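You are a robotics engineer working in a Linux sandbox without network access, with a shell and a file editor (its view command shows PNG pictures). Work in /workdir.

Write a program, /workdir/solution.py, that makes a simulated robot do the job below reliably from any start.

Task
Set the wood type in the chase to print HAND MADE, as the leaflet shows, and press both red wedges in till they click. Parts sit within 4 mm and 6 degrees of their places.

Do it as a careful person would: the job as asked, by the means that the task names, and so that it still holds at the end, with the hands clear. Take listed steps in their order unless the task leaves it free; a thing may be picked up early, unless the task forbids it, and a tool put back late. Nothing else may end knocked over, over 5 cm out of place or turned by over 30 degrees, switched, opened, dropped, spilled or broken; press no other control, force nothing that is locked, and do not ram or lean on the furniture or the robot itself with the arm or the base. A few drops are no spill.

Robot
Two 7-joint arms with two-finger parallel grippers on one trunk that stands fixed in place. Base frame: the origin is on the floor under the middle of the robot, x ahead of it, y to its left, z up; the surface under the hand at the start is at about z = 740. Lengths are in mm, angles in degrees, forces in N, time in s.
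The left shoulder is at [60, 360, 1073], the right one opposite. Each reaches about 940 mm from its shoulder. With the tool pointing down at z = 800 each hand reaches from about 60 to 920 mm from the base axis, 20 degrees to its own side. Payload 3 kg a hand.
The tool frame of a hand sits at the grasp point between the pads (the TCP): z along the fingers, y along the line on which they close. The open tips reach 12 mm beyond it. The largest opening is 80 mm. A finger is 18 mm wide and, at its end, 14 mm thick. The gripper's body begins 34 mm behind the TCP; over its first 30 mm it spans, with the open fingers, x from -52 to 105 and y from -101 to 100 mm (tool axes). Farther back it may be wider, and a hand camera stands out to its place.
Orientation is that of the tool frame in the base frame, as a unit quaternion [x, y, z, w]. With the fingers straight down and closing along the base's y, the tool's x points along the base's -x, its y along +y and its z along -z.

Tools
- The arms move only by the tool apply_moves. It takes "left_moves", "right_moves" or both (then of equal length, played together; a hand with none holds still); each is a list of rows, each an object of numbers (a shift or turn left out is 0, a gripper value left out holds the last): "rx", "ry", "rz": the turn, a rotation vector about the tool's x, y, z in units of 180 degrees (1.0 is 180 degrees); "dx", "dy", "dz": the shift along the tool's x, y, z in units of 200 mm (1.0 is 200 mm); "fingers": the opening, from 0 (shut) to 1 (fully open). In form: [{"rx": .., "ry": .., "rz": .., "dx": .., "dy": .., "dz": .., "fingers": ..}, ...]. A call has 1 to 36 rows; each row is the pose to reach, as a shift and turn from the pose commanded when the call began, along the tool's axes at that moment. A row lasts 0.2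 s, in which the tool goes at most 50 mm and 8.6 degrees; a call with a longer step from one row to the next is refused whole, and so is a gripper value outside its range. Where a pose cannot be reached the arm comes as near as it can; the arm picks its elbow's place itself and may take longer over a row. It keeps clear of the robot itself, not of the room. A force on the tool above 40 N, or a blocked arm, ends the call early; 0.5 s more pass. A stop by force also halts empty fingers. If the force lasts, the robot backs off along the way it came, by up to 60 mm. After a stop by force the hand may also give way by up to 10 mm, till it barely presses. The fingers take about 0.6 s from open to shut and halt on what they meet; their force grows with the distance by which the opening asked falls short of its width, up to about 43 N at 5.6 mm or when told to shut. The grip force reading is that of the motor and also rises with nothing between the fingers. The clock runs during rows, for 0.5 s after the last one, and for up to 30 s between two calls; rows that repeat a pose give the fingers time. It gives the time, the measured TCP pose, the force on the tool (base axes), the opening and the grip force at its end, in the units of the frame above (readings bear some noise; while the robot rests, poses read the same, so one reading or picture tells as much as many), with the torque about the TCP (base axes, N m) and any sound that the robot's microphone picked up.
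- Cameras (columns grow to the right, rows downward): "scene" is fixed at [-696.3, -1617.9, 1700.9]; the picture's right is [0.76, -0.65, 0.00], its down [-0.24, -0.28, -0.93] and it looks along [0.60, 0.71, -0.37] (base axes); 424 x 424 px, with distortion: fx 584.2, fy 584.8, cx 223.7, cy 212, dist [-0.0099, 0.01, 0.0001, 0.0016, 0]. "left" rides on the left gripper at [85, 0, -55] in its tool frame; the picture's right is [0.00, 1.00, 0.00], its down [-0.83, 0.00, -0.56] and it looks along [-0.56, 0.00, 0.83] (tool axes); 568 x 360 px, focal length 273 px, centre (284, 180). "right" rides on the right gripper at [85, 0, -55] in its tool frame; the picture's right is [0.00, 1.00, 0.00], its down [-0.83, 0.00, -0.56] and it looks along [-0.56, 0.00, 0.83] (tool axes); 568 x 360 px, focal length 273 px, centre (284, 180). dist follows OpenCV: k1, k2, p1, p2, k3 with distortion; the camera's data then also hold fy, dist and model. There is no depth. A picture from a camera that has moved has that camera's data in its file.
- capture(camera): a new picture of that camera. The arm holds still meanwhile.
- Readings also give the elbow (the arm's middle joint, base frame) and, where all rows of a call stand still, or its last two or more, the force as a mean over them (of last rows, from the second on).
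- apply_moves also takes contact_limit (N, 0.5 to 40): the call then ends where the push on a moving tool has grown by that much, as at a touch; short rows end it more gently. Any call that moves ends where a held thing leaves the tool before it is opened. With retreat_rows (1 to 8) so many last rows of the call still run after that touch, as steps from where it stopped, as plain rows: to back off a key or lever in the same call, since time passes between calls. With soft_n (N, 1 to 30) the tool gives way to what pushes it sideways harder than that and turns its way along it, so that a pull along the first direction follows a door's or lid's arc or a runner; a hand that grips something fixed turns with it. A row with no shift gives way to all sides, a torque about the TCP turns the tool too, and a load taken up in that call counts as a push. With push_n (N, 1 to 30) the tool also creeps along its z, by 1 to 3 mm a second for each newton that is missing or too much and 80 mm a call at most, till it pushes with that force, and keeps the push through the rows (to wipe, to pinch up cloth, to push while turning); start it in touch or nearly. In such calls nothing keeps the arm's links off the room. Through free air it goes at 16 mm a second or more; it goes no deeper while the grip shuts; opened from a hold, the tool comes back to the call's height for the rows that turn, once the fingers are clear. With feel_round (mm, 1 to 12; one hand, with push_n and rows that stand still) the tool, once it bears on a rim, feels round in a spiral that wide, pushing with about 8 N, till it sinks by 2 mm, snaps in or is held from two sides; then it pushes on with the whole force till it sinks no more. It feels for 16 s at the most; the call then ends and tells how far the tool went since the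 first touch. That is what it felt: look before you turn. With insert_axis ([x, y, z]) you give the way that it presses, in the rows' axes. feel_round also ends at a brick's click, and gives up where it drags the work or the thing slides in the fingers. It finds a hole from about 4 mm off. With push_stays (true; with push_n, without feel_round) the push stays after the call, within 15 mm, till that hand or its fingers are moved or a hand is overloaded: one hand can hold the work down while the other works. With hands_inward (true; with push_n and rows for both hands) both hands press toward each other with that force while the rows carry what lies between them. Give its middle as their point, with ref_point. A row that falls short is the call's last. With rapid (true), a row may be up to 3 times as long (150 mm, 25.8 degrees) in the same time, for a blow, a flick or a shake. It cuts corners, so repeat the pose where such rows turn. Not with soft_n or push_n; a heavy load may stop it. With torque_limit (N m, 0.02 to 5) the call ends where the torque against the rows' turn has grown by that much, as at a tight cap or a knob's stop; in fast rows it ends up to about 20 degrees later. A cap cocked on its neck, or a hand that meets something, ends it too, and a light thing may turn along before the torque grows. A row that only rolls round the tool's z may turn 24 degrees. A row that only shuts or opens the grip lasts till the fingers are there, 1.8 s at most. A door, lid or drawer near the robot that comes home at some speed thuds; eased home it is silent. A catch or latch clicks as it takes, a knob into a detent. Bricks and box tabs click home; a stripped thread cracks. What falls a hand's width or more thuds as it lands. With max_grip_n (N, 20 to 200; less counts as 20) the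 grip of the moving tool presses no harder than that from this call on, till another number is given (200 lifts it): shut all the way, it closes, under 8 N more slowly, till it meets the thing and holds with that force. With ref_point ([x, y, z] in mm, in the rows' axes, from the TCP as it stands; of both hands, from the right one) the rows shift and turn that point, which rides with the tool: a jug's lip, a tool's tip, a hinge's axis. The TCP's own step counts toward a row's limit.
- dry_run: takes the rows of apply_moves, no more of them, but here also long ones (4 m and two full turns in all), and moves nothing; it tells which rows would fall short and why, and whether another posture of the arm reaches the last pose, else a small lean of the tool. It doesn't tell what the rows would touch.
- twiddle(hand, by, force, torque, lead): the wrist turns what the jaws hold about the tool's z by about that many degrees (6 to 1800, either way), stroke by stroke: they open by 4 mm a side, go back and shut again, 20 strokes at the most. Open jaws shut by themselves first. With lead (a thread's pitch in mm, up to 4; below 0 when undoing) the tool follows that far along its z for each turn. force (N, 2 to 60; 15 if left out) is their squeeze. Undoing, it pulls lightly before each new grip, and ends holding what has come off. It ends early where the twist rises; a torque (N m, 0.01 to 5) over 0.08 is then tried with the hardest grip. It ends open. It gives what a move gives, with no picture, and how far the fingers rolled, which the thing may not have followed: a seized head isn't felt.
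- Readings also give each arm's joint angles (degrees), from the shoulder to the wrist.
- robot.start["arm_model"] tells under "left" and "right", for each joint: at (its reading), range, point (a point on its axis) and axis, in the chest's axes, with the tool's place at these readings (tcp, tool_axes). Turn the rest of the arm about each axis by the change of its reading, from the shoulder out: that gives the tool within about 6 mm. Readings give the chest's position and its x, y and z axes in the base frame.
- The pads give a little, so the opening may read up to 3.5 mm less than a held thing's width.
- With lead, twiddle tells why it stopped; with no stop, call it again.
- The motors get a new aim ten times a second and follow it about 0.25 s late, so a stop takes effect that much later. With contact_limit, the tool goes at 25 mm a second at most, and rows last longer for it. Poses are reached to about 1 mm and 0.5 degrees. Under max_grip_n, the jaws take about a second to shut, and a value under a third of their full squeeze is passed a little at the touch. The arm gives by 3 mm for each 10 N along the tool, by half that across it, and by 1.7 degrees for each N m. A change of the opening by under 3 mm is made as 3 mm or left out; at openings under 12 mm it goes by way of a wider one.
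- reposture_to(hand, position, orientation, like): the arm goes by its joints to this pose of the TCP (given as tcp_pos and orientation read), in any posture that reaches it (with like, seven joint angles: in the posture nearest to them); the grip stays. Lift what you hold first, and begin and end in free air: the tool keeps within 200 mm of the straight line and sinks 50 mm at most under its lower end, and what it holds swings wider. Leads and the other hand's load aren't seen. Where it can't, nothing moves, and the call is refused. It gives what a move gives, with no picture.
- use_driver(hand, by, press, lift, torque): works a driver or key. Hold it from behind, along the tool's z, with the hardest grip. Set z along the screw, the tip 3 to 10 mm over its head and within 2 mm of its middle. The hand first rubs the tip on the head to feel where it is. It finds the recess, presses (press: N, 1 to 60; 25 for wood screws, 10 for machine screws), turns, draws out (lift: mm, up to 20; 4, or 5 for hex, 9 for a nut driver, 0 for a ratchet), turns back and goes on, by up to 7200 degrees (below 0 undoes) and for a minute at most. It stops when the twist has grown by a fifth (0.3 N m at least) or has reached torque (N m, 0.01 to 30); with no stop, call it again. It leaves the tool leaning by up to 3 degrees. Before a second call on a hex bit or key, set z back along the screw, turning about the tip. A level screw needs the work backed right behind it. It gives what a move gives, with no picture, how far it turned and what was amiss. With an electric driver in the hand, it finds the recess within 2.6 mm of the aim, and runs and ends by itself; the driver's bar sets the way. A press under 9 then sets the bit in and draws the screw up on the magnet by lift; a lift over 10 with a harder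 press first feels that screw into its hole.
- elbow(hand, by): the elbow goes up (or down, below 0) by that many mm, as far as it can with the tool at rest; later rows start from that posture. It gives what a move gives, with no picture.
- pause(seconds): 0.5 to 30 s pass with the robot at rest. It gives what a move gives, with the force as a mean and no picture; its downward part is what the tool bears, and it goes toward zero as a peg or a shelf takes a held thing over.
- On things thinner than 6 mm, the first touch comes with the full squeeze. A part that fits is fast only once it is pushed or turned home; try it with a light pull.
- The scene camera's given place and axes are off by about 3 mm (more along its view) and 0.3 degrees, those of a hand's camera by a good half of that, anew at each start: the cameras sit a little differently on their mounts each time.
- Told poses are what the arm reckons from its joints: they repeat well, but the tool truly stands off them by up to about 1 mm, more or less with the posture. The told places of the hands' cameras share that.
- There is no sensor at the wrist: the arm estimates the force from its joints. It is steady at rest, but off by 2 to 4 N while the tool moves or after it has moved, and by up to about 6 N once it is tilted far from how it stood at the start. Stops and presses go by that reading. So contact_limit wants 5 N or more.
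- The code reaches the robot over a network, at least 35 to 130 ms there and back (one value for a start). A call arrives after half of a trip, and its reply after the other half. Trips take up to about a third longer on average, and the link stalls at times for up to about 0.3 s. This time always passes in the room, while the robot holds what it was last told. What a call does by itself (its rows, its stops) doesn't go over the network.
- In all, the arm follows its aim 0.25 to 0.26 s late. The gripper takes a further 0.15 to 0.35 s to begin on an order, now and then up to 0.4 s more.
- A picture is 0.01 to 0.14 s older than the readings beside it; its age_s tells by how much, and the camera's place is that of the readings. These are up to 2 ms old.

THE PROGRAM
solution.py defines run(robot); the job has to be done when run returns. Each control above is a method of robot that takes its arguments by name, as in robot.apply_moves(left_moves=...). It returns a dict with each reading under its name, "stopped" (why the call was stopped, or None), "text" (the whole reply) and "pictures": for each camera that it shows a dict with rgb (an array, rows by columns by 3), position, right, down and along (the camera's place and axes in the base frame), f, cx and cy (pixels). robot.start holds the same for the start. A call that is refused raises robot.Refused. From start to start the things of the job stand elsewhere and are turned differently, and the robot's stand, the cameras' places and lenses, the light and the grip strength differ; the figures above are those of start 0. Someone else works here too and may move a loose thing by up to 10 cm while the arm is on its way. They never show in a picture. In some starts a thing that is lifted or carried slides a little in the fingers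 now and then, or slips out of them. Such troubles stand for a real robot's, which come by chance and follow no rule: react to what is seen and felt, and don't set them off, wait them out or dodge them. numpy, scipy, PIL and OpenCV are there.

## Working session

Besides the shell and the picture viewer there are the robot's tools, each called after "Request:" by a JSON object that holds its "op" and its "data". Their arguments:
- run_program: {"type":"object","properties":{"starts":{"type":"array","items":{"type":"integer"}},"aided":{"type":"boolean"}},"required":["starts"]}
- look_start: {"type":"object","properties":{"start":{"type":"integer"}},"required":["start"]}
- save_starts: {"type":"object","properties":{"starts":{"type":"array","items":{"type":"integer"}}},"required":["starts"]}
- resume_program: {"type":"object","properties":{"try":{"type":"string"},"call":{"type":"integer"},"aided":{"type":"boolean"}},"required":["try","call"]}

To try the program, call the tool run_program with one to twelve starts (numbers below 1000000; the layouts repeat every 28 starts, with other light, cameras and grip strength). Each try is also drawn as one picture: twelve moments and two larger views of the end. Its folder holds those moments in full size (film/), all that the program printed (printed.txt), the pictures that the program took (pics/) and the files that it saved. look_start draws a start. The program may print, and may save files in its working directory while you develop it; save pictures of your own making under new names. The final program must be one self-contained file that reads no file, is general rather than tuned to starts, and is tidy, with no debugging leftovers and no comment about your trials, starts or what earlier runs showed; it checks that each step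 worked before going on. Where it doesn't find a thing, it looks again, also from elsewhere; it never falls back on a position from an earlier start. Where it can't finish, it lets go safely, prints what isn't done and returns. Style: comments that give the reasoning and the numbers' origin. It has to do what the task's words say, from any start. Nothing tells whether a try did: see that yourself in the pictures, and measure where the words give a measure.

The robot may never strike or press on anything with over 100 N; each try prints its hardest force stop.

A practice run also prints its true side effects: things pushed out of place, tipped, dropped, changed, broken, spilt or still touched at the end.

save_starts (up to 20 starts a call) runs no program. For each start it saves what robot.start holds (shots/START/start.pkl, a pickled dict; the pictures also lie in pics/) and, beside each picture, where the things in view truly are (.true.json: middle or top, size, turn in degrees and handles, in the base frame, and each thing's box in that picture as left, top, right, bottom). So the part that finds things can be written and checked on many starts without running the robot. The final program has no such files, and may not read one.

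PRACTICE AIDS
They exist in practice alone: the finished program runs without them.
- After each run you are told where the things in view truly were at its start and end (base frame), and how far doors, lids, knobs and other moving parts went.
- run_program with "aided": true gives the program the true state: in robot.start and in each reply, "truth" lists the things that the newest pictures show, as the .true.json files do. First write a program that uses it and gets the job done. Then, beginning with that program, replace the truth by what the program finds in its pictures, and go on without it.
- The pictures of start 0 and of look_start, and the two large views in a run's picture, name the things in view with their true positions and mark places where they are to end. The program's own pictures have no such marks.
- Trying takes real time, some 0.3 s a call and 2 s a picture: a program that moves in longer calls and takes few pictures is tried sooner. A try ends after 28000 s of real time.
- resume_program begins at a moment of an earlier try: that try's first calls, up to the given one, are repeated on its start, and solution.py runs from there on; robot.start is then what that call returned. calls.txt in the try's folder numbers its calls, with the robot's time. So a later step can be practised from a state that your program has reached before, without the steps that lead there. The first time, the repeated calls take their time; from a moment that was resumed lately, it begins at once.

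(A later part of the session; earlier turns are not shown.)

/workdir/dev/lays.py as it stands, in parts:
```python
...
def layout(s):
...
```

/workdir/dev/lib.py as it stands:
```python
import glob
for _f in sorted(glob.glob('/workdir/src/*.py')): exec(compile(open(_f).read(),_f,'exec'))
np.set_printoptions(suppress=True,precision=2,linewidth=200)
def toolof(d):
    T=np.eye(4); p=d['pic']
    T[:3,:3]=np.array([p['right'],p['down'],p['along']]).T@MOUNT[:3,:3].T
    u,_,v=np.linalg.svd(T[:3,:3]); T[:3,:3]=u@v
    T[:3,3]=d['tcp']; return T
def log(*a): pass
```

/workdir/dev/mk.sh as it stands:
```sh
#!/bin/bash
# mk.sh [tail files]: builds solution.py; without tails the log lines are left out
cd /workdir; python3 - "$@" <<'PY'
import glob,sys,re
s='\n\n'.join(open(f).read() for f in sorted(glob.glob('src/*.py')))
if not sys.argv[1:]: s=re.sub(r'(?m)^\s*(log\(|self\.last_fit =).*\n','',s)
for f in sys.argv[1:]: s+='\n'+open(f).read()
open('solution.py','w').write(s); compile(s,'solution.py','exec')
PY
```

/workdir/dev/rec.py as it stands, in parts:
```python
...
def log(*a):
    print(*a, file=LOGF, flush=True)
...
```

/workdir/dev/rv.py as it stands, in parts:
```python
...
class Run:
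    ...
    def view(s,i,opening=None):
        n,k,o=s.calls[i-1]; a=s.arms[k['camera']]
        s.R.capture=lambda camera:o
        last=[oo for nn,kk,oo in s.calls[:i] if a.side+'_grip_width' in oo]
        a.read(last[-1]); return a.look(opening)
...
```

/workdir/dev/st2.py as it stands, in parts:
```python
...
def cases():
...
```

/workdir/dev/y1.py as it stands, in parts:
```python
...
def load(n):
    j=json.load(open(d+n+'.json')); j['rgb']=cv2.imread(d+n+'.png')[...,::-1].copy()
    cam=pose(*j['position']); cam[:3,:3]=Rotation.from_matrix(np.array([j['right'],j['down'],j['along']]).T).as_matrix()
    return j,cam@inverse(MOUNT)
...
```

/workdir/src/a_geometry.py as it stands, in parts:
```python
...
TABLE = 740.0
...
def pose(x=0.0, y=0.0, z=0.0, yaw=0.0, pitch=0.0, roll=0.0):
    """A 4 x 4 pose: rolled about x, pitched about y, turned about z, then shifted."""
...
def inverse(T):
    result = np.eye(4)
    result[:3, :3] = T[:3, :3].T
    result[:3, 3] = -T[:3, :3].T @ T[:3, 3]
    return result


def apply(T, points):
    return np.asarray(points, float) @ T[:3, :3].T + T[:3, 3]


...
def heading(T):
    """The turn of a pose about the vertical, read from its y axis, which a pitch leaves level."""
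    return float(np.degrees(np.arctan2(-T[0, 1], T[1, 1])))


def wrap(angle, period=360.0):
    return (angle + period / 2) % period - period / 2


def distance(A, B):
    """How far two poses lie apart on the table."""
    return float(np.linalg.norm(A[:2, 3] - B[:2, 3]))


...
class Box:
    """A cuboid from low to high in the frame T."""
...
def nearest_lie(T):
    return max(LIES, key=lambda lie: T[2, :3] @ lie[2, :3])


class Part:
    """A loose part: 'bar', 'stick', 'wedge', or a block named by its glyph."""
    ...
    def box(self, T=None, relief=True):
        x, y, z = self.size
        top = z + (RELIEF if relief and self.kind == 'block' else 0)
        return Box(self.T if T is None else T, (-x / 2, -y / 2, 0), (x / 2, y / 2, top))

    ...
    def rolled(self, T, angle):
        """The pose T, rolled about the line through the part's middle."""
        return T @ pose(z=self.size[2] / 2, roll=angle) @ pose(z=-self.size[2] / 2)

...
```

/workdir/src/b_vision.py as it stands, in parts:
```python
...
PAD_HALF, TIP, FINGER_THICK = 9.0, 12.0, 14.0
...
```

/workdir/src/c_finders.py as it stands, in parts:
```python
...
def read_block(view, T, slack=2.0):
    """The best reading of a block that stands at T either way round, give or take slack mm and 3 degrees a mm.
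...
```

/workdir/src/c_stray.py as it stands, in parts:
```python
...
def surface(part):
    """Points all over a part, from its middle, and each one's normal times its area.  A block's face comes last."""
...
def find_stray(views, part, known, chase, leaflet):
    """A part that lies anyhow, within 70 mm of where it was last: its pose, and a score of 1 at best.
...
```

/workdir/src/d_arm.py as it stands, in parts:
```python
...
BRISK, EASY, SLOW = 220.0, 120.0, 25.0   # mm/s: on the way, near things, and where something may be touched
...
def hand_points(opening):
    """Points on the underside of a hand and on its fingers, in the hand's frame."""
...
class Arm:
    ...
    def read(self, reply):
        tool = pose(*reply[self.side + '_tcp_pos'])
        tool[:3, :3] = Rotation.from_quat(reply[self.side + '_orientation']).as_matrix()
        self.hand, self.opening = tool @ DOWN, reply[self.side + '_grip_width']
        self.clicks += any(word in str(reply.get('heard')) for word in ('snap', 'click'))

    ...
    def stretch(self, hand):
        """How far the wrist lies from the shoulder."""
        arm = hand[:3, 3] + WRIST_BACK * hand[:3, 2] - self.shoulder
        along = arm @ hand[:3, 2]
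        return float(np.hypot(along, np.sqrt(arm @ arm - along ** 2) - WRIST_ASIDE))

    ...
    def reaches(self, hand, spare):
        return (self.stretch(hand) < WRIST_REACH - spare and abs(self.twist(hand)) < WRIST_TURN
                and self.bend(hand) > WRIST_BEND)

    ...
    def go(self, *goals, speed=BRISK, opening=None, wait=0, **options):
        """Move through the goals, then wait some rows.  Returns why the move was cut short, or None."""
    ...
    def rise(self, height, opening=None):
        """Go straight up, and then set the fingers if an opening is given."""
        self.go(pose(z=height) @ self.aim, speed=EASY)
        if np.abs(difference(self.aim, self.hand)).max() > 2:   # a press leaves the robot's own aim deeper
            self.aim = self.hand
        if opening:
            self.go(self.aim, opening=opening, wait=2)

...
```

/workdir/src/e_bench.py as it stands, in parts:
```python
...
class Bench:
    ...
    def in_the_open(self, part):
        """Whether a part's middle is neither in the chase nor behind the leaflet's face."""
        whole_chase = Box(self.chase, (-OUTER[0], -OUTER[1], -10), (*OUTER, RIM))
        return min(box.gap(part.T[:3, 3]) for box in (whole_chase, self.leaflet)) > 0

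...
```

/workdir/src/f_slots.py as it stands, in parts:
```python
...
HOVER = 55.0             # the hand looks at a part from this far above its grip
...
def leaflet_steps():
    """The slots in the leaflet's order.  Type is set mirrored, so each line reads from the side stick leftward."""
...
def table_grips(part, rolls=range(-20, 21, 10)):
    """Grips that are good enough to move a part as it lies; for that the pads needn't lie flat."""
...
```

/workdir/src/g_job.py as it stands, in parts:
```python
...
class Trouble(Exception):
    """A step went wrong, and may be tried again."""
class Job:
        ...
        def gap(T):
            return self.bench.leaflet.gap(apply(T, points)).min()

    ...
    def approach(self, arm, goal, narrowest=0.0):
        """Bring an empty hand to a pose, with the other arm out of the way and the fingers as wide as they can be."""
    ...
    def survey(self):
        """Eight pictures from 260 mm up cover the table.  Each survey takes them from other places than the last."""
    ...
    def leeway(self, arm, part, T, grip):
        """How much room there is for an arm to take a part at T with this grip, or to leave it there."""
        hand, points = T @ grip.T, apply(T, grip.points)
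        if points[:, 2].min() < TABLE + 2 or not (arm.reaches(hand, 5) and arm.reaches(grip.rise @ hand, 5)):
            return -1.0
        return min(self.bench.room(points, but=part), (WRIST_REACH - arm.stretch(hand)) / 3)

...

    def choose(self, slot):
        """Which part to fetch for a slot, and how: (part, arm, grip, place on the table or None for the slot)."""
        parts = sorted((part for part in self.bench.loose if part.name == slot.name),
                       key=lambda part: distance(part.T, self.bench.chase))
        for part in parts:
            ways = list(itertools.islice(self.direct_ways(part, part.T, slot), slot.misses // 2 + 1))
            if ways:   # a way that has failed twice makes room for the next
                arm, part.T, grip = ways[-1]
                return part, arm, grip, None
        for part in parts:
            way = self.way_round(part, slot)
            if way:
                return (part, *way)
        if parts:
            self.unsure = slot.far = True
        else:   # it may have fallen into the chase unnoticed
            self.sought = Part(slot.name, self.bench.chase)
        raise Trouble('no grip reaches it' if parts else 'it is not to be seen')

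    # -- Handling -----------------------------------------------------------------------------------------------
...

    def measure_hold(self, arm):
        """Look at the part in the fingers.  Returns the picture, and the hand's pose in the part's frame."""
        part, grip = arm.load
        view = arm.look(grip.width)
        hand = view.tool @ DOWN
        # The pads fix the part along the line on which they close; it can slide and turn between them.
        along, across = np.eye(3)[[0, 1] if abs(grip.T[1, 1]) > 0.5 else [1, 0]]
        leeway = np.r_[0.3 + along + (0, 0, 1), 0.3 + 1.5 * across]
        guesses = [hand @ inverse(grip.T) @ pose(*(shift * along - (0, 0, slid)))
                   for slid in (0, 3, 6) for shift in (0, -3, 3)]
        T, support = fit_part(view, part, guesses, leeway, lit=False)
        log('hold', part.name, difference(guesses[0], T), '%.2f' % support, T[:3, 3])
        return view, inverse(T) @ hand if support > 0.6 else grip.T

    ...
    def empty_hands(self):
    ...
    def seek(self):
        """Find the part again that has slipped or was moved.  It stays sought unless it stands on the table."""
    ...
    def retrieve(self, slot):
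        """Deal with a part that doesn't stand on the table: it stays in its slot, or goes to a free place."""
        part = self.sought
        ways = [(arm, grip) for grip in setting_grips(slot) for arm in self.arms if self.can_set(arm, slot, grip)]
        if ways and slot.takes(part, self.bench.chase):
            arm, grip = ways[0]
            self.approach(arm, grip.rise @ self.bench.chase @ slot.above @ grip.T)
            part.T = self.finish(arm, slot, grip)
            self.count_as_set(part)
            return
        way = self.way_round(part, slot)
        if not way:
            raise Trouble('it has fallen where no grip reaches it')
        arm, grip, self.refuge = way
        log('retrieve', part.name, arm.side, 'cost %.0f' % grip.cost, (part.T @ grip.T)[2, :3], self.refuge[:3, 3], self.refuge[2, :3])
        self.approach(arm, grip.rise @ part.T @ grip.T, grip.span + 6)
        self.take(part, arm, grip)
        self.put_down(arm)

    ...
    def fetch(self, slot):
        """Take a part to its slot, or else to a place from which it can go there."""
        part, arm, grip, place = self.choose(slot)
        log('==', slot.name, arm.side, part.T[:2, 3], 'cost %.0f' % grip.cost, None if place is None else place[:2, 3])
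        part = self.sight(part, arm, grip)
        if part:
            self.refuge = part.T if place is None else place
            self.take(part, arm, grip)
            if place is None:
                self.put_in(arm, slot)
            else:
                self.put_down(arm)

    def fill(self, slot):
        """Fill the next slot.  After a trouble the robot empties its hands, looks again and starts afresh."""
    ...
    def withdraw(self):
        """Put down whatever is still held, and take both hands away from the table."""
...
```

```bash
cd /workdir/dev; cat > y3.py <<'E'
from lib import *
import pickle
st,calls=pickle.load(open('/workdir/runs/030_start122312/rec.pkl','rb'))
class Stop(Exception): pass
class Rep:
    Refused=RuntimeError
    def __init__(s): s.start=st; s.i=0
    def __getattr__(s,n):
        def f(**k):
            c=calls[s.i]; s.i+=1; assert c[0]==n,(s.i,c[0],n); return c[2]
        return f
job=Job(Rep()); job.fill(job.slots[0])
try: job.fetch(job.slots[1])
except Trouble as t: print(t)
pickle.dump((job.bench.chase,job.bench.leaflet.T,job.bench.leaflet.low,job.bench.leaflet.high,[(p.name,p.T) for p in job.bench.loose]),open('/tmp/b122312.pkl','wb'))
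b=job.bench; H=[p for p in b.loose if p.name=='H'][0]; print(H.T[:3,3],heading(H.T),b.leaflet.T[:3,3],heading(b.leaflet.T),b.leaflet.gap(H.T[:3,3]))
allp=b.loose
def best(p): return max((job.leeway(a,p,p.T,g) for a in job.arms for g in table_grips(p)))
print('all',best(H))
for o in allp:
    if o is not H and distance(o.T,H.T)<130:
        b.loose=[p for p in allp if p is not o]; x=best(H); b.loose=allp
        print('without',o.name,round(distance(o.T,H.T)),x,'its own',best(o))
b.loose=[H]; print('alone',best(H))
E
python3 y3.py; cd ..; ls runs/030_start122312/pics | grep png | sed -n 15,18p
```

```text
it has been moved
[843.55  53.39 740.04] -96.67966891944785 [912. -30. 740.] -1.0 62.28867114473326
all 6.395215625922958
without E 77 6.507316257062598 its own 26.41538426483616
without D 52 10.814473192228547 its own 6.204578351234444
without leaf 111 6.395215625922958 its own 25.470044816121725
alone 18.389224748570808
055_left.png
061_left.png
066_left.png
068_left.png
```

```bash
cd /workdir; grep -vE "pic$" runs/030_start122312/log.txt | sed -n '/^== H/,$p' | sed 's/ j \[.*\]//' | cut -c1-120 | head -34; python3 - <<'E'
import cv2,numpy as np,glob,os
d='runs/030_start122312/pics/'
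fs=sorted(glob.glob(d+'*.png'))[14:20]
ims=[cv2.imread(f) for f in fs]
for i,f in zip(ims,fs): cv2.putText(i,os.path.basename(f),(5,25),0,0.8,(0,255,255),2)
ims=[cv2.resize(i,None,fx=0.7,fy=0.7,interpolation=cv2.INTER_AREA) for i in ims]
cv2.imwrite('dev/m1.png',np.vstack([np.hstack(ims[i:i+3]) for i in range(0,6,3)]))
E
```

```text
== H left [802.35  98.86] cost 15 None
   #40 t70 r n3 [539.4, -159.9, 849.8] F [-1.0, -2.0, -0.3] w 23.4  
   #41 t73 r swing [339.7, -439.7, 1100.4] 
   #42 t77 l swing [550.2, 187.9, 850.0] 
   #43 t79 l n8 [802.2, 99.0, 817.5] F [-0.7, 0.7, -1.7] w 80.0  
TROUBLE H it has been moved
== H left [843.55  53.39] cost 20 [730. 180.]
   #45 t83 l n7 [550.2, 187.2, 849.5] F [2.1, 0.0, -0.2] w 80.0  
   #46 t86 l swing [544.0, 170.1, 850.0] 
   #47 t88 l n9 [843.2, 53.4, 812.1] F [2.4, -0.5, -0.9] w 80.0  
TROUBLE H no grip reaches it
   #49 t93 l n8 [544.1, 170.9, 849.2] F [0.2, 0.3, -0.7] w 80.0  
   #50 t97 l swing [419.8, 460.2, 999.7] 
   #51 t99 l n4 [420.3, 460.5, 1000.0] F [-0.4, -0.2, -1.3] w 80.0  
   #53 t101 l n8 [419.6, 194.3, 1000.0] F [-0.2, 0.1, -1.6] w 80.0  
   #55 t103 l n7 [679.6, 195.4, 999.0] F [-0.1, 1.1, -2.3] w 80.0  
   #57 t106 l n8 [680.0, 460.5, 999.7] F [-0.8, -0.8, -1.1] w 80.0  
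   #59 t107 l n3 [572.9, 442.9, 999.5] F [2.1, -0.1, -0.7] w 80.0  
   #60 t110 l swing [340.0, 440.1, 1100.0] 
   #61 t112 r n4 [419.9, -459.7, 1000.0] F [1.1, -0.7, -0.2] w 80.0  
   #63 t114 r n8 [419.4, -194.3, 1000.0] F [-0.3, -0.8, -0.4] w 80.0  
   #65 t116 r n7 [679.9, -194.9, 999.3] F [-0.9, -1.7, -0.5] w 80.0  
   #67 t119 r n8 [679.4, -460.1, 999.6] F [0.0, -2.5, 0.8] w 80.0  
chase score 2.1882302989130435
TROUBLE H no grip reaches it
   #69 t137 r n3 [574.8, -442.2, 999.9] F [1.0, -0.1, 0.3] w 80.0  
   #70 t139 r swing [340.9, -439.8, 1099.7] 
   #71 t141 l n6 [450.2, 329.6, 999.3] F [0.4, 0.5, -1.2] w 80.0  
   #73 t144 l n8 [450.2, 64.6, 999.5] F [-0.3, 1.8, -1.1] w 80.0  
   #75 t146 l n7 [709.5, 65.7, 999.6] F [0.7, 0.4, -0.8] w 80.0  
   #77 t148 l n8 [710.1, 330.6, 999.6] F [0.5, 0.7, -1.9] w 80.0  
   #79 t150 l n3 [578.3, 336.5, 1000.3] F [0.4, 1.1, -0.7] w 80.0  
   #80 t152 l swing [340.2, 440.3, 1099.9] 
   #81 t154 r n6 [450.5, -329.3, 999.1] F [0.1, -1.6, 0.3] w 80.0  
```

View /workdir/dev/m1.png

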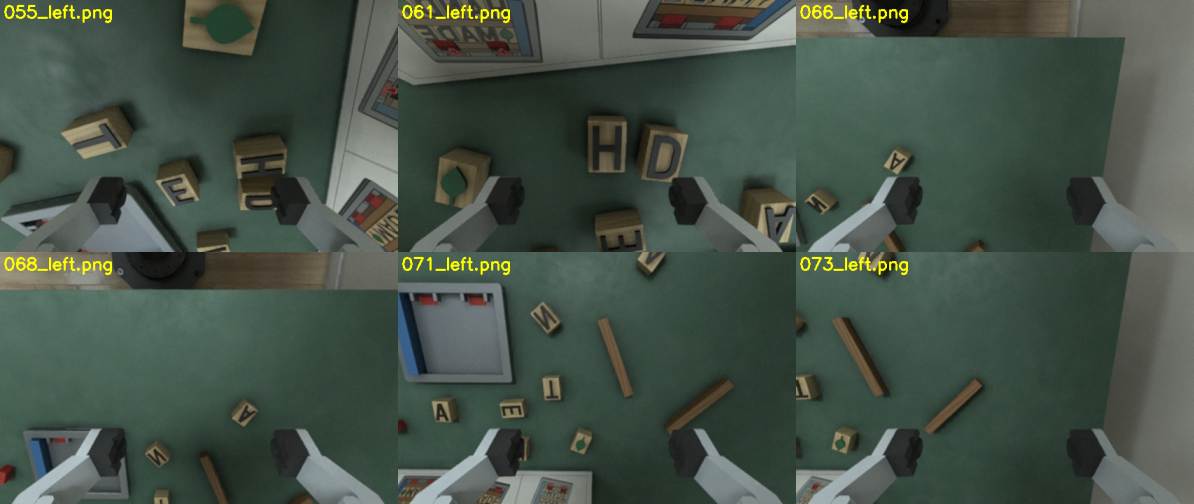

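```bash
cd /workdir/dev; cat plan2.py | head -50; cat lays.py | head -20; grep -n -A14 "^def surface" ../src/c_stray.py; nproc
```

```text
# the planner on shuffled layouts: each part keeps near its place (or swaps with another), with a new turn
from lays import *
seed=int(sys.argv[1]); rnd=np.random.default_rng(seed); fails=0; n=0
for s in range(28):
  for rep in range(int(sys.argv[2])):
    j=layout(s); b=j.bench
    o=layout(int(rnd.integers(28))).bench
    b.chase=pose(*(b.chase[:2,3]+rnd.uniform(-15,15,2)),TABLE,rnd.uniform(-180,180)); C=b.chase
    old,b.loose=b.loose,[]
    for p in sorted(old,key=lambda p:-p.size[0]):
        for k in range(300):
            T=pose(*(p.T[:2,3]+rnd.uniform(-1,1,2)*(25+k)),TABLE,rnd.uniform(-180,180))
            sh=min(np.hypot(T[0,3]-60,T[1,3]-y) for y in (360,-360))
            if sh<865 and T[0,3]>350 and b.room(apply(T@pose(z=10),surface(p)[0]))>16: break
        b.loose.append(Part(p.name,T))
    out=[]; n+=1
    for slot in leaflet_steps():
        try:
            part,arm,grip,place=j.choose(slot)
            def check(goal):
                arm.aim=arm.rest; arm.load=None
                if j.route(arm,grip.rise@part.T@grip.T,grip.span+6) is None: out.append(slot.name+':NOROUTE0')
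                arm.aim=pose(z=CARRY)@part.T@grip.T; arm.load=part,grip
                if j.route(arm,goal@grip.T,grip.span+6) is None: out.append(slot.name+':NOROUTE')
                arm.load=None
            if place is not None:
                check(pose(z=CARRY)@place); part.T=place; part,arm,grip,place=j.choose(slot)
            b.loose.remove(part); check(C@slot.above)
        except Trouble as e:
            if 'seen' not in str(e):
                cs=any(j.can_set(a,slot,g) for g in setting_grips(slot) for a in j.arms)
                out.append(slot.name+(':FAIL' if cs else ':NOSET')+str([(*p.T[:2,3].round().tolist(),round(heading(p.T)),round(b.leaflet.gap(p.box().corners()).min())) for p in b.loose if p.name==slot.name]))
    if out: fails+=1; print(s,C[:2,3].round(),round(heading(C)),' '.join(out)[:200],flush=True)
print(fails,'of',n)
from ft import *
import os
def layout(s):
    V,parts,C=startviews(s); st=pickle.load(open(f'/workdir/shots/{s}/start.pkl','rb'))
    class R: start=st
    j=Job(R); b=j.bench; b.chase=C; b.loose=parts; fn=f'/tmp/lay{s}.pkl'
    if not os.path.exists(fn):
        L=find_leaflet([v for _,v in V]); ex=[]
        for v in V:
            for f in find_blocks(v[1],TABLE):
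                if f.score>0.8 and not any(same_thing(f,p) for p in parts+ex) and on_table(v[1],f): ex.append(f)
        pickle.dump((L.T,[(f.name,f.T) for f in ex]),open(fn,'wb'))
    T,ex=pickle.load(open(fn,'rb')); parts+=[Part(*e) for e in ex]
    b.leaflet=Box(T,(0,-LEAFLET_HALF,-150),(300,LEAFLET_HALF,300)); return j
4:def surface(part):
5-    """Points all over a part, from its middle, and each one's normal times its area.  A block's face comes last."""
6-    rows = []
7-    for axis, side in itertools.product(range(3), (-1, 1)):
8-        ticks = [(np.arange(count) + 0.5) / count - 0.5 for count in np.minimum(part.size // 3.5, 24)]
9-        ticks[axis] = [side / 2]
10-        points = np.array(list(itertools.product(*ticks))) * part.size
11-        if part.kind == 'block' and (axis, side) == (2, 1):
12-            points = lifted(FACE[:, :2], part.size[2] / 2)
13-        rows += [(point, np.eye(3)[axis] * side * part.size.prod() / part.size[axis] / len(points)) for point in points]
14-    return [np.float32(column) for column in zip(*rows)]
15-
16-
17-def foresee(view, kind, known, chase):
18-    """Where a picture should show the hue of this kind of part, if it held nothing but the known things."""
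2
```

```bash
cd /workdir; cp -r src old/src_v21; python3 - <<'E'
def sub(p,a,b):
    s=open(p).read(); assert s.count(a)==1,(p,a); open(p,'w').write(s.replace(a,b))
g='src/g_job.py'
sub(g,'''    def choose(self, slot):
        """Which part to fetch for a slot, and how: (part, arm, grip, place on the table or None for the slot)."""
        parts = sorted((part for part in self.bench.loose if part.name == slot.name),
                       key=lambda part: distance(part.T, self.bench.chase))
''','''    def way_out(self, part):
        """A way to draw a hemmed-in part by its top to where it has more room: (arm, hand, shift), or None."""
        def room(points, shift, shares=np.linspace(0, 1, 11)):
            return min(self.bench.room(points + share * shift, but=part) for share in shares)

        def merit(shift):   # near the middle of the table, neither the leaflet nor the arms' reach rules out a grip
            return min(room(body, shift, [1]), 25) - distance(pose(*top + shift), pose(550)) / 4

        corners, body = part.box().corners(), apply(part.T @ pose(z=part.size[2] / 2), surface(part)[0])
        top, least = np.r_[corners[:, :2].mean(0), corners[:, 2].max()], min(room(body, 0, [0]), 3) - 1
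        shifts = [apply(pose(yaw=yaw), (length, 0, 0)) for yaw in range(0, 360, 15) for length in (15, 30, 45, 60)]
        shifts = sorted((shift for shift in shifts if room(body, shift) > least), key=merit, reverse=True)
        for shift, pitch, yaw in itertools.product(shifts[:6], sorted(range(-40, 41, 10), key=abs), range(0, 360, 15)):
            turn = pose(yaw=heading(part.T) + yaw, pitch=pitch)
            # The fingers press a little behind the middle, so that the part slides rather than tips.
            behind = 3 * shift / np.linalg.norm(shift)
            hand = pose(*top - behind) @ turn @ pose(-PAD_HALF * np.sign(pitch), 0, TIP)
            arms = [arm for arm in self.arms if all(arm.reaches(pose(*step) @ hand, 5)
                                                    for step in ((0, 0, 0), (0, 0, HOVER), shift))]
            if arms and room(apply(hand, hand_points(0)), shift) > 2.5:
                return min(arms, key=lambda arm: arm.stretch(hand)), hand, shift
        return None

    def choose(self, slot, parts):
        """Which part to fetch, and how: (part, arm, grip, place on the table or None for the slot), or None."""
''')
sub(g,'''                return (part, *way)
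        if parts:
            self.unsure = slot.far = True
        else:   # it may have fallen into the chase unnoticed
            self.sought = Part(slot.name, self.bench.chase)
        raise Trouble('no grip reaches it' if parts else 'it is not to be seen')
''','''                return (part, *way)
        return None
''')
sub(g,'''    def measure_hold(self, arm):''','''    def draw_out(self, part):
        """Press the shut fingers on the top of a part that no grip reaches, and slide it into the open."""
        way = self.way_out(part) if part.T[2, :3] @ nearest_lie(part.T)[2, :3] > 0.97 else None
        if not way:
            raise Trouble('no grip reaches it')
        arm, hand, shift = way
        log('draw', part.name, arm.side, part.T[:2, 3], shift, hand[2, :3])
        self.approach(arm, pose(z=HOVER) @ hand)
        arm.go(arm.aim, opening=0, wait=2)
        self.bench.loose = [other for other in self.bench.loose if other is not part]
        self.sought = part
        if not arm.go(pose(z=-6) @ hand, speed=SLOW, wait=2, contact_limit=6):
            raise Trouble('it is no longer where it was')
        arm.go(pose(*shift) @ arm.aim, speed=SLOW, wait=1, push_n=8)
        arm.rise(HOVER, opening=20)
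        part.T, part.handled = pose(*shift) @ part.T, True

    def measure_hold(self, arm):''')
sub(g,'''        if not way:
            raise Trouble('it has fallen where no grip reaches it')
''','''        if not way:
            self.draw_out(part)
            return
''')
sub(g,'''        part, arm, grip, place = self.choose(slot)
''','''        parts = sorted((part for part in self.bench.loose if part.name == slot.name),
                       key=lambda part: distance(part.T, self.bench.chase))
        if not parts:   # it may have fallen into the chase unnoticed
            self.sought = Part(slot.name, self.bench.chase)
            raise Trouble('it is not to be seen')
        way = self.choose(slot, parts)
        if not way and not slot.far:
            self.unsure = slot.far = True
            raise Trouble('no grip reaches it with ease')
        if not way:
            self.unsure = True
            self.draw_out(next((part for part in parts if self.way_out(part)), parts[0]))
            return
        part, arm, grip, place = way
''')
E
cat > dev/plan3.py <<'E'
# a part is moved by up to 100 mm just before its turn; is there a way, and does drawing it out help?
from lays import *
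rnd=np.random.default_rng(int(sys.argv[1])); n=stuck=left=0; t0=time.time()
def get(j,slot):
    parts=sorted((p for p in j.bench.loose if p.name==slot.name),key=lambda p:distance(p.T,j.bench.chase))
    return parts,j.choose(slot,parts) if parts else None
for s in range(int(sys.argv[1])%2,28,2):
    j=layout(s); b=j.bench
    for slot in leaflet_steps():
        parts,w=get(j,slot)
        if not w: continue
        p=w[0]; T0=p.T.copy(); slot.far=True
        for rep in range(int(sys.argv[2])):
            a=rnd.uniform(0,6.283); r=rnd.uniform(30,100)
            p.T=pose(*(T0[:2,3]+r*np.array([np.cos(a),np.sin(a)])),TABLE,heading(T0)+rnd.uniform(-20,20))
            if b.room(apply(p.T@pose(z=10),surface(p)[0]),but=p)<6 or not b.in_the_open(p): continue
            n+=1
            if j.choose(slot,[p]): continue
            stuck+=1; T1=p.T.copy(); res=[]
            for k in range(3):
                o=j.way_out(p)
                if not o: res.append('noway'); break
                p.T=pose(*o[2])@p.T; res.append('%s p%.0f'%(o[2][:2].round(),np.degrees(np.arcsin(-o[1][2,0]))))
                if j.choose(slot,[p]): res.append('ok'); break
            left+=res[-1]!='ok'
            print(s,slot.name,T1[:2,3].round(),'leaf %.0f'%b.leaflet.gap(p.box(T1).corners()).min(),'sh %.0f'%min(np.hypot(T1[0,3]-60,T1[1,3]-y) for y in (360,-360)),*res,flush=True)
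        b.loose.remove(p); b.set.append(Part(slot.name,slot.rest))
print(n,'moves',stuck,'stuck',left,'left',time.time()-t0)
E
cd dev; sed -i '1a import time' plan3.py; export OMP_NUM_THREADS=1 OPENBLAS_NUM_THREADS=1; (timeout 560 python3 plan3.py 0 6 > /tmp/p0.txt 2>&1 &  timeout 560 python3 plan3.py 1 6 > /tmp/p1.txt 2>&1; wait); cat /tmp/p0.txt /tmp/p1.txt | cut -c1-110 | tail -70
```

```text
2 bar [928. 244.] leaf 82 sh 875 [-52. -30.] p-40 ok
6 bar [949. 247.] leaf 80 sh 896 noway
6 bar [969. 250.] leaf 78 sh 916 noway
6 bar [987. 274.] leaf 101 sh 931 noway
6 bar [984. 287.] leaf 107 sh 927 noway
6 bar [935. 182.] leaf 10 sh 893 noway
8 leaf [ 957. -350.] leaf 91 sh 897 noway
10 wedge [921. -61.] leaf 12 sh 912 noway
12 A [970. 254.] leaf 94 sh 916 noway
12 A [1000.  188.] leaf 24 sh 956 noway
16 H [962. 306.] leaf 125 sh 904 noway
16 H [985. 234.] leaf 55 sh 933 noway
18 N [962. 287.] leaf 43 sh 905 noway
18 N [1038.  364.] leaf 126 sh 978 noway
18 N [982. 302.] leaf 55 sh 924 noway
18 N [968. 373.] leaf 129 sh 908 noway
20 leaf [ 971. -225.] leaf 41 sh 921 noway
20 leaf [ 930. -230.] leaf 44 sh 879 [-58.  16.] p-40 ok
20 leaf [ 982. -205.] leaf 21 sh 935 noway
22 wedge [ 957. -254.] leaf 186 sh 903 noway
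22 wedge [ 932. -140.] leaf 71 sh 899 noway
987 moves 21 stuck 19 left 330.6550476551056
1 A [ 931. -280.] leaf 71 sh 875 [-52.  30.] p-40 ok
25 N [957. 142.] leaf 55 sh 923 noway
993 moves 2 stuck 1 left 293.04877161979675
```

```bash
cd /workdir; python3 - <<'E'
def sub(p,a,b):
    s=open(p).read(); assert s.count(a)==1,(p,a); open(p,'w').write(s.replace(a,b))
g='src/g_job.py'
sub(g,'''        arm.go(pose(*shift) @ arm.aim, speed=SLOW, wait=1, push_n=8)
''','''        pressed = pose(z=-2.5) @ arm.hand   # the arm gives by 3 mm for each 10 N
        arm.go(pressed, pose(*shift) @ pressed, speed=SLOW, wait=1)
''')
sub(g,'''            if arms and room(apply(hand, hand_points(0)), shift) > 2.5:
''','''            points = apply(hand, hand_points(0))
            if arms and points[:, 2].min() > TABLE + 6 and room(points, shift) > 2.5:
''')
sub(g,'sorted(range(-40, 41, 10), key=abs)','sorted(range(-50, 51, 10), key=abs)')
E
cat > dev/inj3.py <<'E'

# test: draw parts out with given pitches
def trial(robot):
    job = Job(robot); job.survey(); _reaches = Arm.reaches
    for name, pitch in (('H', 0), ('D', 20), ('A', 40), ('M', 50), ('leaf', 30), ('wedge', 0), ('wedge', 30), ('bar', 0), ('stick', 40), ('E', 10), ('N', 0)):
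        parts = sorted((p for p in job.bench.loose if p.name == name), key=lambda p: -distance(p.T, pose(550)))
        if not parts: continue
        part = parts[0]; T0 = part.T.copy()
        Arm.reaches = lambda s, h, sp: _reaches(s, h, sp) and abs(np.degrees(np.arccos(min(h[2, 2], 1))) - pitch) < 1
        way = job.way_out(part); Arm.reaches = _reaches
        if not way: log('RES', name, pitch, 'no way'); continue
        job.way_out = lambda p: way
        try:
            job.draw_out(part); want = part.T.copy(); job.seek()
            log('RES', name, pitch, 'shift', way[2][:2], 'own', (inverse(T0)[:3, :3] @ way[2])[:2].round(), 'off', (part.T - want)[:2, 3].round(), 'turn %.0f' % wrap(heading(part.T) - heading(want), 180), 'up %.2f' % part.T[2, 2], job.sought is None)
        except Trouble as t: log('RES', name, pitch, t)
        del job.way_out; job.sought = None; job.empty_hands()
    job.withdraw()
E
dev/mk.sh dev/rec.py dev/inj3.py
```

```text
(no output)
```

Request:
{"op": "run_program", "data": {"starts": [551082]}}

```text
start 551082: the program ran to its end; ended at 479 s after 205 calls; force stops 0; side effects: none; picture: runs/031_start551082/film.png
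truly, at the start (base frame, mm): iron chase middle [609.0, 19.0, 747.0], turned -117.0 degrees; letter h block middle [798.0, 227.0, 752.0], turned -130.0 degrees; letter a block middle [641.0, -198.0, 752.0], turned 99.0 degrees; letter n block middle [592.0, 242.0, 752.0], turned 76.0 degrees; letter d block middle [840.0, -79.0, 752.0], turned -154.0 degrees; leaf block middle [511.0, 280.0, 752.0], turned 163.0 degrees; leaf block middle [771.0, -202.0, 752.0], turned 68.0 degrees; letter m block middle [769.0, -95.0, 752.0], turned 138.0 degrees; letter a block middle [911.0, 353.0, 752.0], turned -97.0 degrees; letter d block middle [799.0, 78.0, 752.0], turned 161.0 degrees; letter e block middle [855.0, 92.0, 752.0], turned -172.0 degrees; spacing bar middle [700.0, 316.0, 749.0], turned -28.0 degrees; spacing bar middle [809.0, 341.0, 749.0], turned -76.0 degrees; side stick middle [903.0, -227.0, 749.0], turned 4.0 degrees; locking wedge middle [841.0, -177.0, 750.0], turned -145.0 degrees; locking wedge middle [766.0, -313.0, 750.0], turned 46.0 degrees
truly, at the end (base frame, mm): iron chase middle [609.0, 19.0, 747.0], turned -117.0 degrees; letter h block middle [788.0, 181.0, 752.0], turned -133.0 degrees; letter a block middle [641.0, -198.0, 752.0], turned 99.0 degrees; letter n block middle [577.0, 188.0, 752.0], turned 75.0 degrees; letter d block middle [802.0, -38.0, 752.0], turned -150.0 degrees; leaf block middle [511.0, 280.0, 752.0], turned 163.0 degrees; leaf block middle [730.0, -162.0, 752.0], turned 65.0 degrees; letter m block middle [762.0, -96.0, 752.0], turned 137.0 degrees; letter a block middle [879.0, 319.0, 752.0], turned -98.0 degrees; letter d block middle [799.0, 78.0, 752.0], turned 161.0 degrees; letter e block middle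 [855.0, 92.0, 752.0], turned -172.0 degrees; spacing bar middle [700.0, 316.0, 749.0], turned -28.0 degrees; spacing bar middle [810.0, 284.0, 749.0], turned -76.0 degrees; side stick middle [852.0, -197.0, 749.0], turned 4.0 degrees; locking wedge middle [793.0, -148.0, 750.0], turned -144.0 degrees; locking wedge middle [743.0, -273.0, 750.0], turned 44.0 degrees
```

```bash
cd /workdir; grep -E "^RES|Error" runs/031_*/log.txt; grep -A12 "^draw" runs/031_*/log.txt | grep -A1 "force on the tool" | grep -v -e "^--" -e "force on" | sed 's/ j \[.*\]//' | cut -c1-90
```

```text
RES H 0 shift [-15.53 -57.96] own [54. 26.] off [ 6. 11.] turn -3 up 1.00 True
RES D 20 shift [-42.43  42.43] own [ 19. -57.] off [ 4. -1.] turn 1 up -1.00 False
RES A 40 shift [-42.43 -42.43] own [ 47. -37.] off [10.  8.] turn -1 up 1.00 True
RES M 50 shift [-51.96  30.  ] own [59. 12.] off [ 45. -30.] turn -1 up 1.00 True
RES leaf 30 shift [-42.43  42.43] own [23. 55.] off [ 1. -3.] turn -3 up 1.00 True
RES wedge 0 shift [-30.    51.96] own [17. 58.] off [  6. -12.] turn -4 up 1.00 True
RES wedge 30 shift [-51.96  30.  ] own [-25.  55.] off [ 3. -2.] turn 0 up 1.00 True
RES bar 0 shift [ -0. -60.] own [-58.  14.] off [1. 1.] turn -0 up 1.00 True
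RES stick 40 shift [-51.96  30.  ] own [-50.  33.] off [2. 1.] turn 0 up 1.00 True
RES E 10 no way
RES N 0 shift [-15.53 -57.96] own [-60.   1.] off [2. 3.] turn -0 up 1.00 True
   #28 t60 l n14 [784.3, 173.4, 775.6] F [1.6, 3.8, 6.3] w 0.0  
   #47 t112 r n15 [803.4, -39.8, 776.9] F [0.2, -2.3, 9.5] w 0.0  
   #66 t163 l n15 [870.6, 314.2, 778.3] F [-0.8, 0.0, 5.3] w 0.0  
   #85 t212 r n14 [717.2, -64.3, 775.3] F [-1.6, 0.1, 2.4] w 0.0  
   #103 t255 r n15 [733.0, -160.8, 777.6] F [2.7, -0.2, 8.6] w 0.0  
   #121 t295 r n14 [740.0, -263.1, 772.6] F [0.5, -1.1, 8.4] w 0.0  
   #137 t326 r n14 [794.8, -147.2, 775.3] F [0.3, -0.3, 7.3] w 0.0  
   #154 t364 l n14 [810.2, 286.0, 771.5] F [0.6, 0.8, 4.8] w 0.0  
   #173 t412 r n14 [853.6, -196.9, 773.3] F [-1.5, -0.6, 7.0] w 0.0  
   #192 t451 l n14 [576.7, 188.7, 775.8] F [1.6, 2.5, 4.5] w 0.0  
```

```bash
cd /workdir; sed -i 's/sorted(range(-50, 51, 10), key=abs)/sorted(range(-40, 41, 10), key=abs)/' src/g_job.py; grep -E "^(seek|stray)" runs/031_*/log.txt | head -8; sed -n 17,116p src/c_stray.py; python3 - <<'E'
import cv2,numpy as np,glob,os
d='runs/031_start551082/pics/'
fs=sorted(glob.glob(d+'*.png'))[15:19]
ims=[cv2.imread(f) for f in fs]
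ims=[cv2.resize(i,None,fx=0.8,fy=0.8,interpolation=cv2.INTER_AREA) for i in ims]
cv2.imwrite('dev/m1.png',np.vstack([np.hstack(ims[i:i+2]) for i in range(0,4,2)]))
E
```

```text
seek [('H', [788.0, 181.0])]
stray H 0.65 [788.26 180.72 751.09] [-0.07 -0.    1.  ]
seek [('D', [802.0, -37.0])]
stray D 0.74 [801.16 -36.9  751.59] [-0.07  0.03 -1.  ]
seek [('A', [880.0, 320.0])]
stray A 0.70 [879.19 319.6  750.79] [-0.   -0.01  1.  ]
seek [('M', [762.0, -95.0])]
stray M 0.59 [761.78 -94.9  750.92] [0.03 0.03 1.  ]
def foresee(view, kind, known, chase):
    """Where a picture should show the hue of this kind of part, if it held nothing but the known things."""
    boxes = [part.box(relief=False) for part in known if colours_of(part.kind) == colours_of(kind)]
    boxes += [Box(chase, (x - MARK_HALF, MARK_Y[0], FLOOR), (x + MARK_HALF, MARK_Y[1], FLOOR))
              for x in POCKETS if kind == 'wedge']
    image = np.zeros(view.label.shape, np.uint8)
    for box in boxes:
        image |= view.silhouette(box.corners())
    for block in (part for part in known if part.kind == 'block'):
        glyph = np.argwhere(draw_glyph(block.name, 3))[:, ::-1] / 3 - block.size[:2] / 2
        for z in block.size[2] + np.linspace(0, RELIEF, 3):
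            pixels = np.round(view.project(apply(block.T, lifted(glyph, z)))).astype(int)
            columns, rows = np.clip(pixels, 0, np.array(image.shape[::-1]) - 1).T
            image[rows, columns] = 0
    return image


def find_stray(views, part, known, chase, leaflet):
    """A part that lies anyhow, within 70 mm of where it was last: its pose, and a score of 1 at best.

    A pose scores by how much better the pictures agree with it than with the known things alone.  For each axis
    that may be upright, poses are drawn at random, and then again and again round the best ones.
    """
    points, normals = surface(part)
    # Which points show the part's hue depends on the slope of the line of sight, taken in steps of a half.
    coloured = np.ones((17, 17, len(points)), np.float32)
    for i, j in np.ndindex(17, 17) if part.kind == 'block' else ():
        coloured[i, j, -len(FACE):] = bare_wood((i - 8, j - 8, 2), 0)[GLYPHS.index(part.name)]
    maps = []
    for view in views:
        # Blur lends a bright part's hue to the dark pixels beside it; its true outline is at half its strength.
        strength = np.abs(view.wood)
        seen = np.isin(view.label, colours_of(part.kind)) & (strength > 0.45 * cv2.dilate(strength, np.ones((5, 5))))
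        # Neither the leaflet's pictures nor the floor count; a part may stand out over the table's outline a little.
        pixels = grid((0, 0), np.array(seen.shape[::-1]) - 1, 1)
        counts = cv2.dilate(view.table_top(), np.ones((15, 15))) & (leaflet.gap(view.on_plane(pixels, TABLE + 20)) > 0)
        seen = np.where(seen, 1, -1) * counts * (view.label != UNSEEN)
        seen[[0, -1]] = seen[:, [0, -1]] = 0
        maps.append(np.float32(np.dstack([seen, seen * foresee(view, part.kind, known, chase)])))
    corners = np.array(list(itertools.product((-0.5, 0.5), repeat=3))) * part.size

    def gains(turns, middles, blur):
        total = whole = 0
        for view, seen in zip(views, maps):
            local = np.float32(view.to_camera[:3, :3] @ turns), np.float32(apply(view.to_camera, middles))
            rays = points @ local[0].transpose(0, 2, 1) + local[1][:, None]
            pixels = view.centre + view.f * rays[..., :2] / rays[..., 2:]
            seen = view.sample(cv2.GaussianBlur(seen, (0, 0), blur), pixels)
            sight = np.einsum('nij,ni->nj', local[0], -local[1] / np.linalg.norm(local[1], axis=1, keepdims=True))
            areas = np.maximum(sight @ normals.T, 0)
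            i, j = np.clip(np.round(2 * sight[:, :2] / np.maximum(sight[:, 2:], 0.01)), -8, 8).astype(int).T + 8
            total += (areas * (coloured[i, j] * seen[..., 0] - seen[..., 1])).sum(1)
            whole += areas.sum(1)
        return total, total / whole

    def height(turns):
        return TABLE - (turns[:, 2] @ corners.T).min(1)

    def climb(turns, middles, spreads, varied):
        """The best pose near these, with its gain and its share of the greatest gain."""
        for spread, kept in zip(spreads, np.geomspace(varied / 6, 8, len(spreads)).astype(int)):
            best = np.resize(np.argsort(-gains(turns, middles, 0.7 + 0.4 * spread)[0])[:kept], varied)
            steps = spread * random.normal(size=(varied, 6)) * (np.arange(varied) >= kept)[:, None]
            turns = turns[best] @ Rotation.from_rotvec(steps[:, 3:] * 55 / swept, degrees=True).as_matrix()
            middles = middles[best] + steps[:, :3]
            middles[:, 2] = np.maximum(middles[:, 2], height(turns))
        return max(zip(*gains(turns, middles, 0.7), turns, middles), key=lambda fit: fit[0])

    swept = np.sqrt(part.size @ part.size - part.size ** 2) / 2   # how far the corners lie from each axis
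    flips = np.array([np.diag(signs) for signs in ((1, 1, 1), (1, -1, -1), (-1, 1, -1), (-1, -1, 1))])
    random, found, drawn = np.random.default_rng(0), [], 9000
    for lie in LIES[:1 if part.kind == 'stick' else 3]:   # a half turn gives the other three
        turns = Rotation.from_euler('ZYX', random.uniform(-1, 1, (drawn, 3)) * (180, 15, 15), degrees=True)
        turns = turns.as_matrix() @ lie[:3, :3] @ random.choice(flips, drawn)
        middles = np.c_[part.T[:2, 3] + random.uniform(-70, 70, (drawn, 2)),
                        height(turns) + random.uniform(0, TYPE_TOP, drawn)]
        found.append(climb(turns, middles, np.geomspace(5, 0.4, 16), 900))
        if part.kind == 'block':   # the letter may be on the opposite face, or the other way round
            turn, middle = found[-1][2:]
            found += [climb(turn[None] @ flip, middle[None], np.geomspace(2.5, 0.4, 10), 300) for flip in flips[1:]]
    T = pose()
    _, share, T[:3, :3], T[:3, 3] = max(found, key=lambda fit: fit[0])
    return right_way_up(views, part, T @ pose(z=-part.size[2] / 2)), float(share)


def right_way_up(views, part, T):
    """A plain part is nearly square across, so its colour doesn't tell which face is up; its edges do."""
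    if part.kind == 'block':
        return T

    def merit(lie):
        support = np.mean([fit_edges(view, part_edges(part, lie, view.eye, False), lie, (1.5, 1.5, 1.5, 3, 3, 3),
                                     reaches=(4, 2.5))[1] for view in views])
        return support + 0.03 * lie[2, :3] @ part.T[2, :3]   # in doubt, it lies as it did when it left the hand

    lies = [part.rolled(T, angle) for angle in (0, 90, 180, 270)]
    if part.kind != 'wedge':   # a bar is the same upside down, and the stick is too nearly square to tell at all
        lies = sorted(lies, key=lambda lie: -lie[2, 2])[:1 if part.kind == 'stick' else 2]
    return max(lies, key=merit)
```

View /workdir/dev/m1.png

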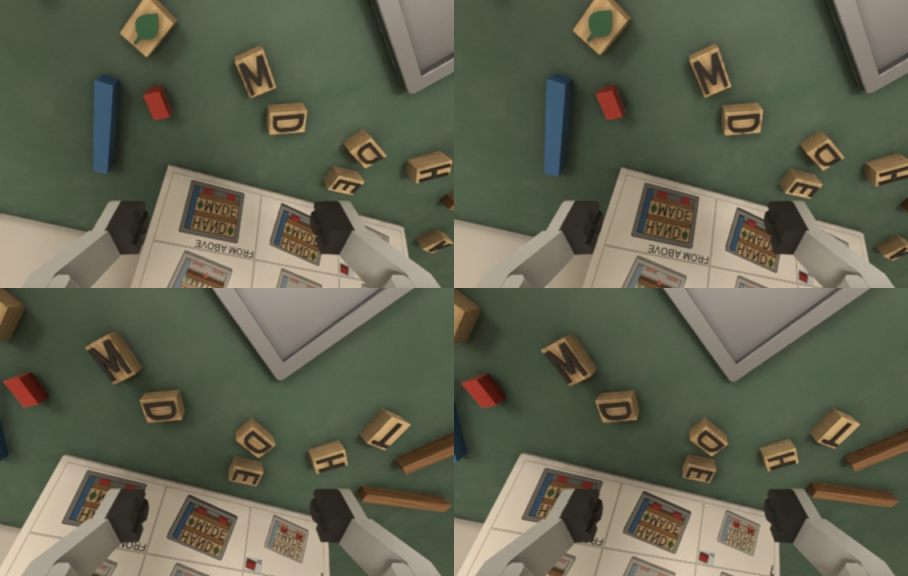

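```bash
cd /workdir; python3 - <<'E'
def sub(p,a,b):
    s=open(p).read(); assert s.count(a)==1,(p,a); open(p,'w').write(s.replace(a,b))
sub('src/c_stray.py','''    """A plain part is nearly square across, so its colour doesn't tell which face is up; its edges do."""
    if part.kind == 'block':
        return T
''','''    """Settle which face is up: by a block's letter if it can be read, and by the edges of a plain part.

    Colour may not tell.  In warm light a letter has the wood's hue, and a plain part is nearly square across.
    """
    if part.kind == 'block':
        readings = [read_block(view, lie, 3.0) for lie in (T, part.rolled(T, 180)) for view in views
                    if lie[:3, 2] @ (view.eye - lie[:3, 3]) > 0.6 * np.linalg.norm(view.eye - lie[:3, 3])]
        return max([Part(part.name, T, 0.68)] + [block for block in readings if block.name == part.name],
                   key=lambda block: block.score).T
''')
E
cat dev/st2.py | head -40
```

```text
from rv import *
import glob,os,sys
def cases():
    out=[]
    for run in sorted(glob.glob('/workdir/runs/01[789]_*')):
        run=os.path.basename(run); fn='/tmp/st2_%s.pkl'%run
        if not os.path.exists(fn):
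            r=Run(run); L=open(f'/workdir/runs/{run}/log.txt').read().split('\n'); D=[]; seen=set()
            for k,l in enumerate(L):
                if not l.startswith('stray'): continue
                name=l.split()[1]; ids=[int(x.split()[0][1:]) for x in L[k-12:k] if ' pic' in x][-4:]
                P=np.array([float(x) for x in l[l.index('[')+1:l.index(']')].split()]); tr={(t[0],tuple(t[1])):t for i in ids for t in r.truth(i)}.values()
                me=[t for t in tr if t[0]==name and np.linalg.norm(t[1]-P)<10]; ch=[t for t in tr if t[0]=='chase']
                if not me or name not in GLYPHS or (name,tuple(me[0][1])) in seen: continue
                seen.add((name,tuple(me[0][1])))
                K=[(t[0],pose(*t[1][:2],t[3]['foot_top_z'][0],t[2])) for t in tr if t is not me[0] and t[0]!='chase']
                D.append((run,name,P,[r.view(i) for i in ids],K,pose(*ch[0][1][:2],TABLE,ch[0][2]) if ch else pose(2000),me[0]))
            pickle.dump(D,open(fn,'wb'))
        out+=[(fn,i) for i in range(len(pickle.load(open(fn,'rb'))))]
    return out
if __name__=='__main__':
    ims=[]; half=int(sys.argv[1]); bad=0; C=cases()[half::2]
    for fn,i in C:
        run,name,P,views,K,chase,t=pickle.load(open(fn,'rb'))[i]
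        p=Part(name,pose(*P[:2]+(25,-20),TABLE)); T,s=find_stray(views,p,[Part(*k) for k in K],chase,Box(pose(2000),(0,0,0),(1,1,1)))
        e=apply(T,(0,0,11.5))-t[1]; tilt=np.degrees(np.arccos(T[2,2]))
        if np.abs(e).max()>2.6 or abs(tilt-t[3]['tilt'])>10 or s<0.35: print(run,i,name,'%.2f'%s,e.round(1),'tilt %.0f/%d'%(tilt,t[3]['tilt']),flush=True)
        if 45<t[3]['tilt']<135:
            v=views[0]; c=v.project(P).astype(int); ims.append(show(v,[(apply(T,lifted(grid((-9,-15),(9,15),6.0).reshape(-1,2),23)),(255,0,0))],(c[0]-32,c[1]-32,c[0]+32,c[1]+32),1.6))
    print(len(C),'cases'); pickle.dump(ims,open('/tmp/ims%d.pkl'%half,'wb'))
```

```bash
cd /workdir/dev; export OMP_NUM_THREADS=1 OPENBLAS_NUM_THREADS=1; cat > y4.py <<'E'
# every block that shows in the look-round pictures of recorded searches, with the old and the new last step
from st2 import *
import st2
G=find_stray.__globals__; new=G['right_way_up']; res={}
def both(views,part,T): res['old']=T; return new(views,part,T)
G['right_way_up']=both
half=int(sys.argv[1]); n=ch=0
for fn,i in cases()[half::2]:
    run,name,P,views,K,chase,t=pickle.load(open(fn,'rb'))[i]
    p=Part(name,pose(*P[:2]+(25,-20),TABLE)); T,s=find_stray(views,p,[Part(*k) for k in K],chase,Box(pose(2000),(0,0,0),(1,1,1)))
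    f=lambda T:(np.abs(apply(T,(0,0,11.5))-t[1]).max(),np.degrees(np.arccos(np.clip(T[2,2],-1,1))))
    (e0,a0),(e1,a1)=f(res['old']),f(T); n+=1; ch+=not np.allclose(T,res['old'])
    if max(e0,e1)>2.6 or abs(a1-t[3]['tilt'])>10 or abs(a0-a1)>10 or (res['old'][:3,2]@T[:3,2]<0): print(run,i,name,'%.2f old %.1f %.0f new %.1f %.0f true %d'%(s,e0,a0,e1,a1,t[3]['tilt']),'flip' if res['old'][:3,2]@T[:3,2]<0 else '',flush=True)
print(n,'cases',ch,'changed')
E
(timeout 500 python3 y4.py 0 > /tmp/p0.txt 2>&1 & sleep 45; timeout 450 python3 y4.py 1 > /tmp/p1.txt 2>&1; wait); cat /tmp/p0.txt /tmp/p1.txt | tail -30
cat > y5.py <<'E'
from lib import *
import pickle
st,calls=pickle.load(open('/workdir/runs/031_start551082/rec.pkl','rb'))
class Rep:
    Refused=RuntimeError
    def __init__(s): s.start=st; s.i=0
    def __getattr__(s,n):
        def f(**k):
            c=calls[s.i]; s.i+=1; assert c[0]==n,(s.i,c[0],n); return c[2]
        return f
def log(*a):
    if a[0] in('RES',): print(*a)
exec(open('inj3.py').read().replace("('A', 40), ('M', 50), ('leaf', 30), ('wedge', 0), ('wedge', 30), ('bar', 0), ('stick', 40), ('E', 10), ('N', 0)","").replace("job.withdraw()",""))
trial(Rep())
E
python3 y5.py
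```

```text
019_start25 5 D 0.82 old 2.3 103 new 2.3 103 true 90 
37 cases 7 changed
36 cases 5 changed
RES H 0 shift [-15.53 -57.96] own [54. 26.] off [ 5. 11.] turn -3 up 1.00 True
RES D 20 shift [-42.43  42.43] own [ 19. -57.] off [ 4. -3.] turn 1 up 1.00 True
```

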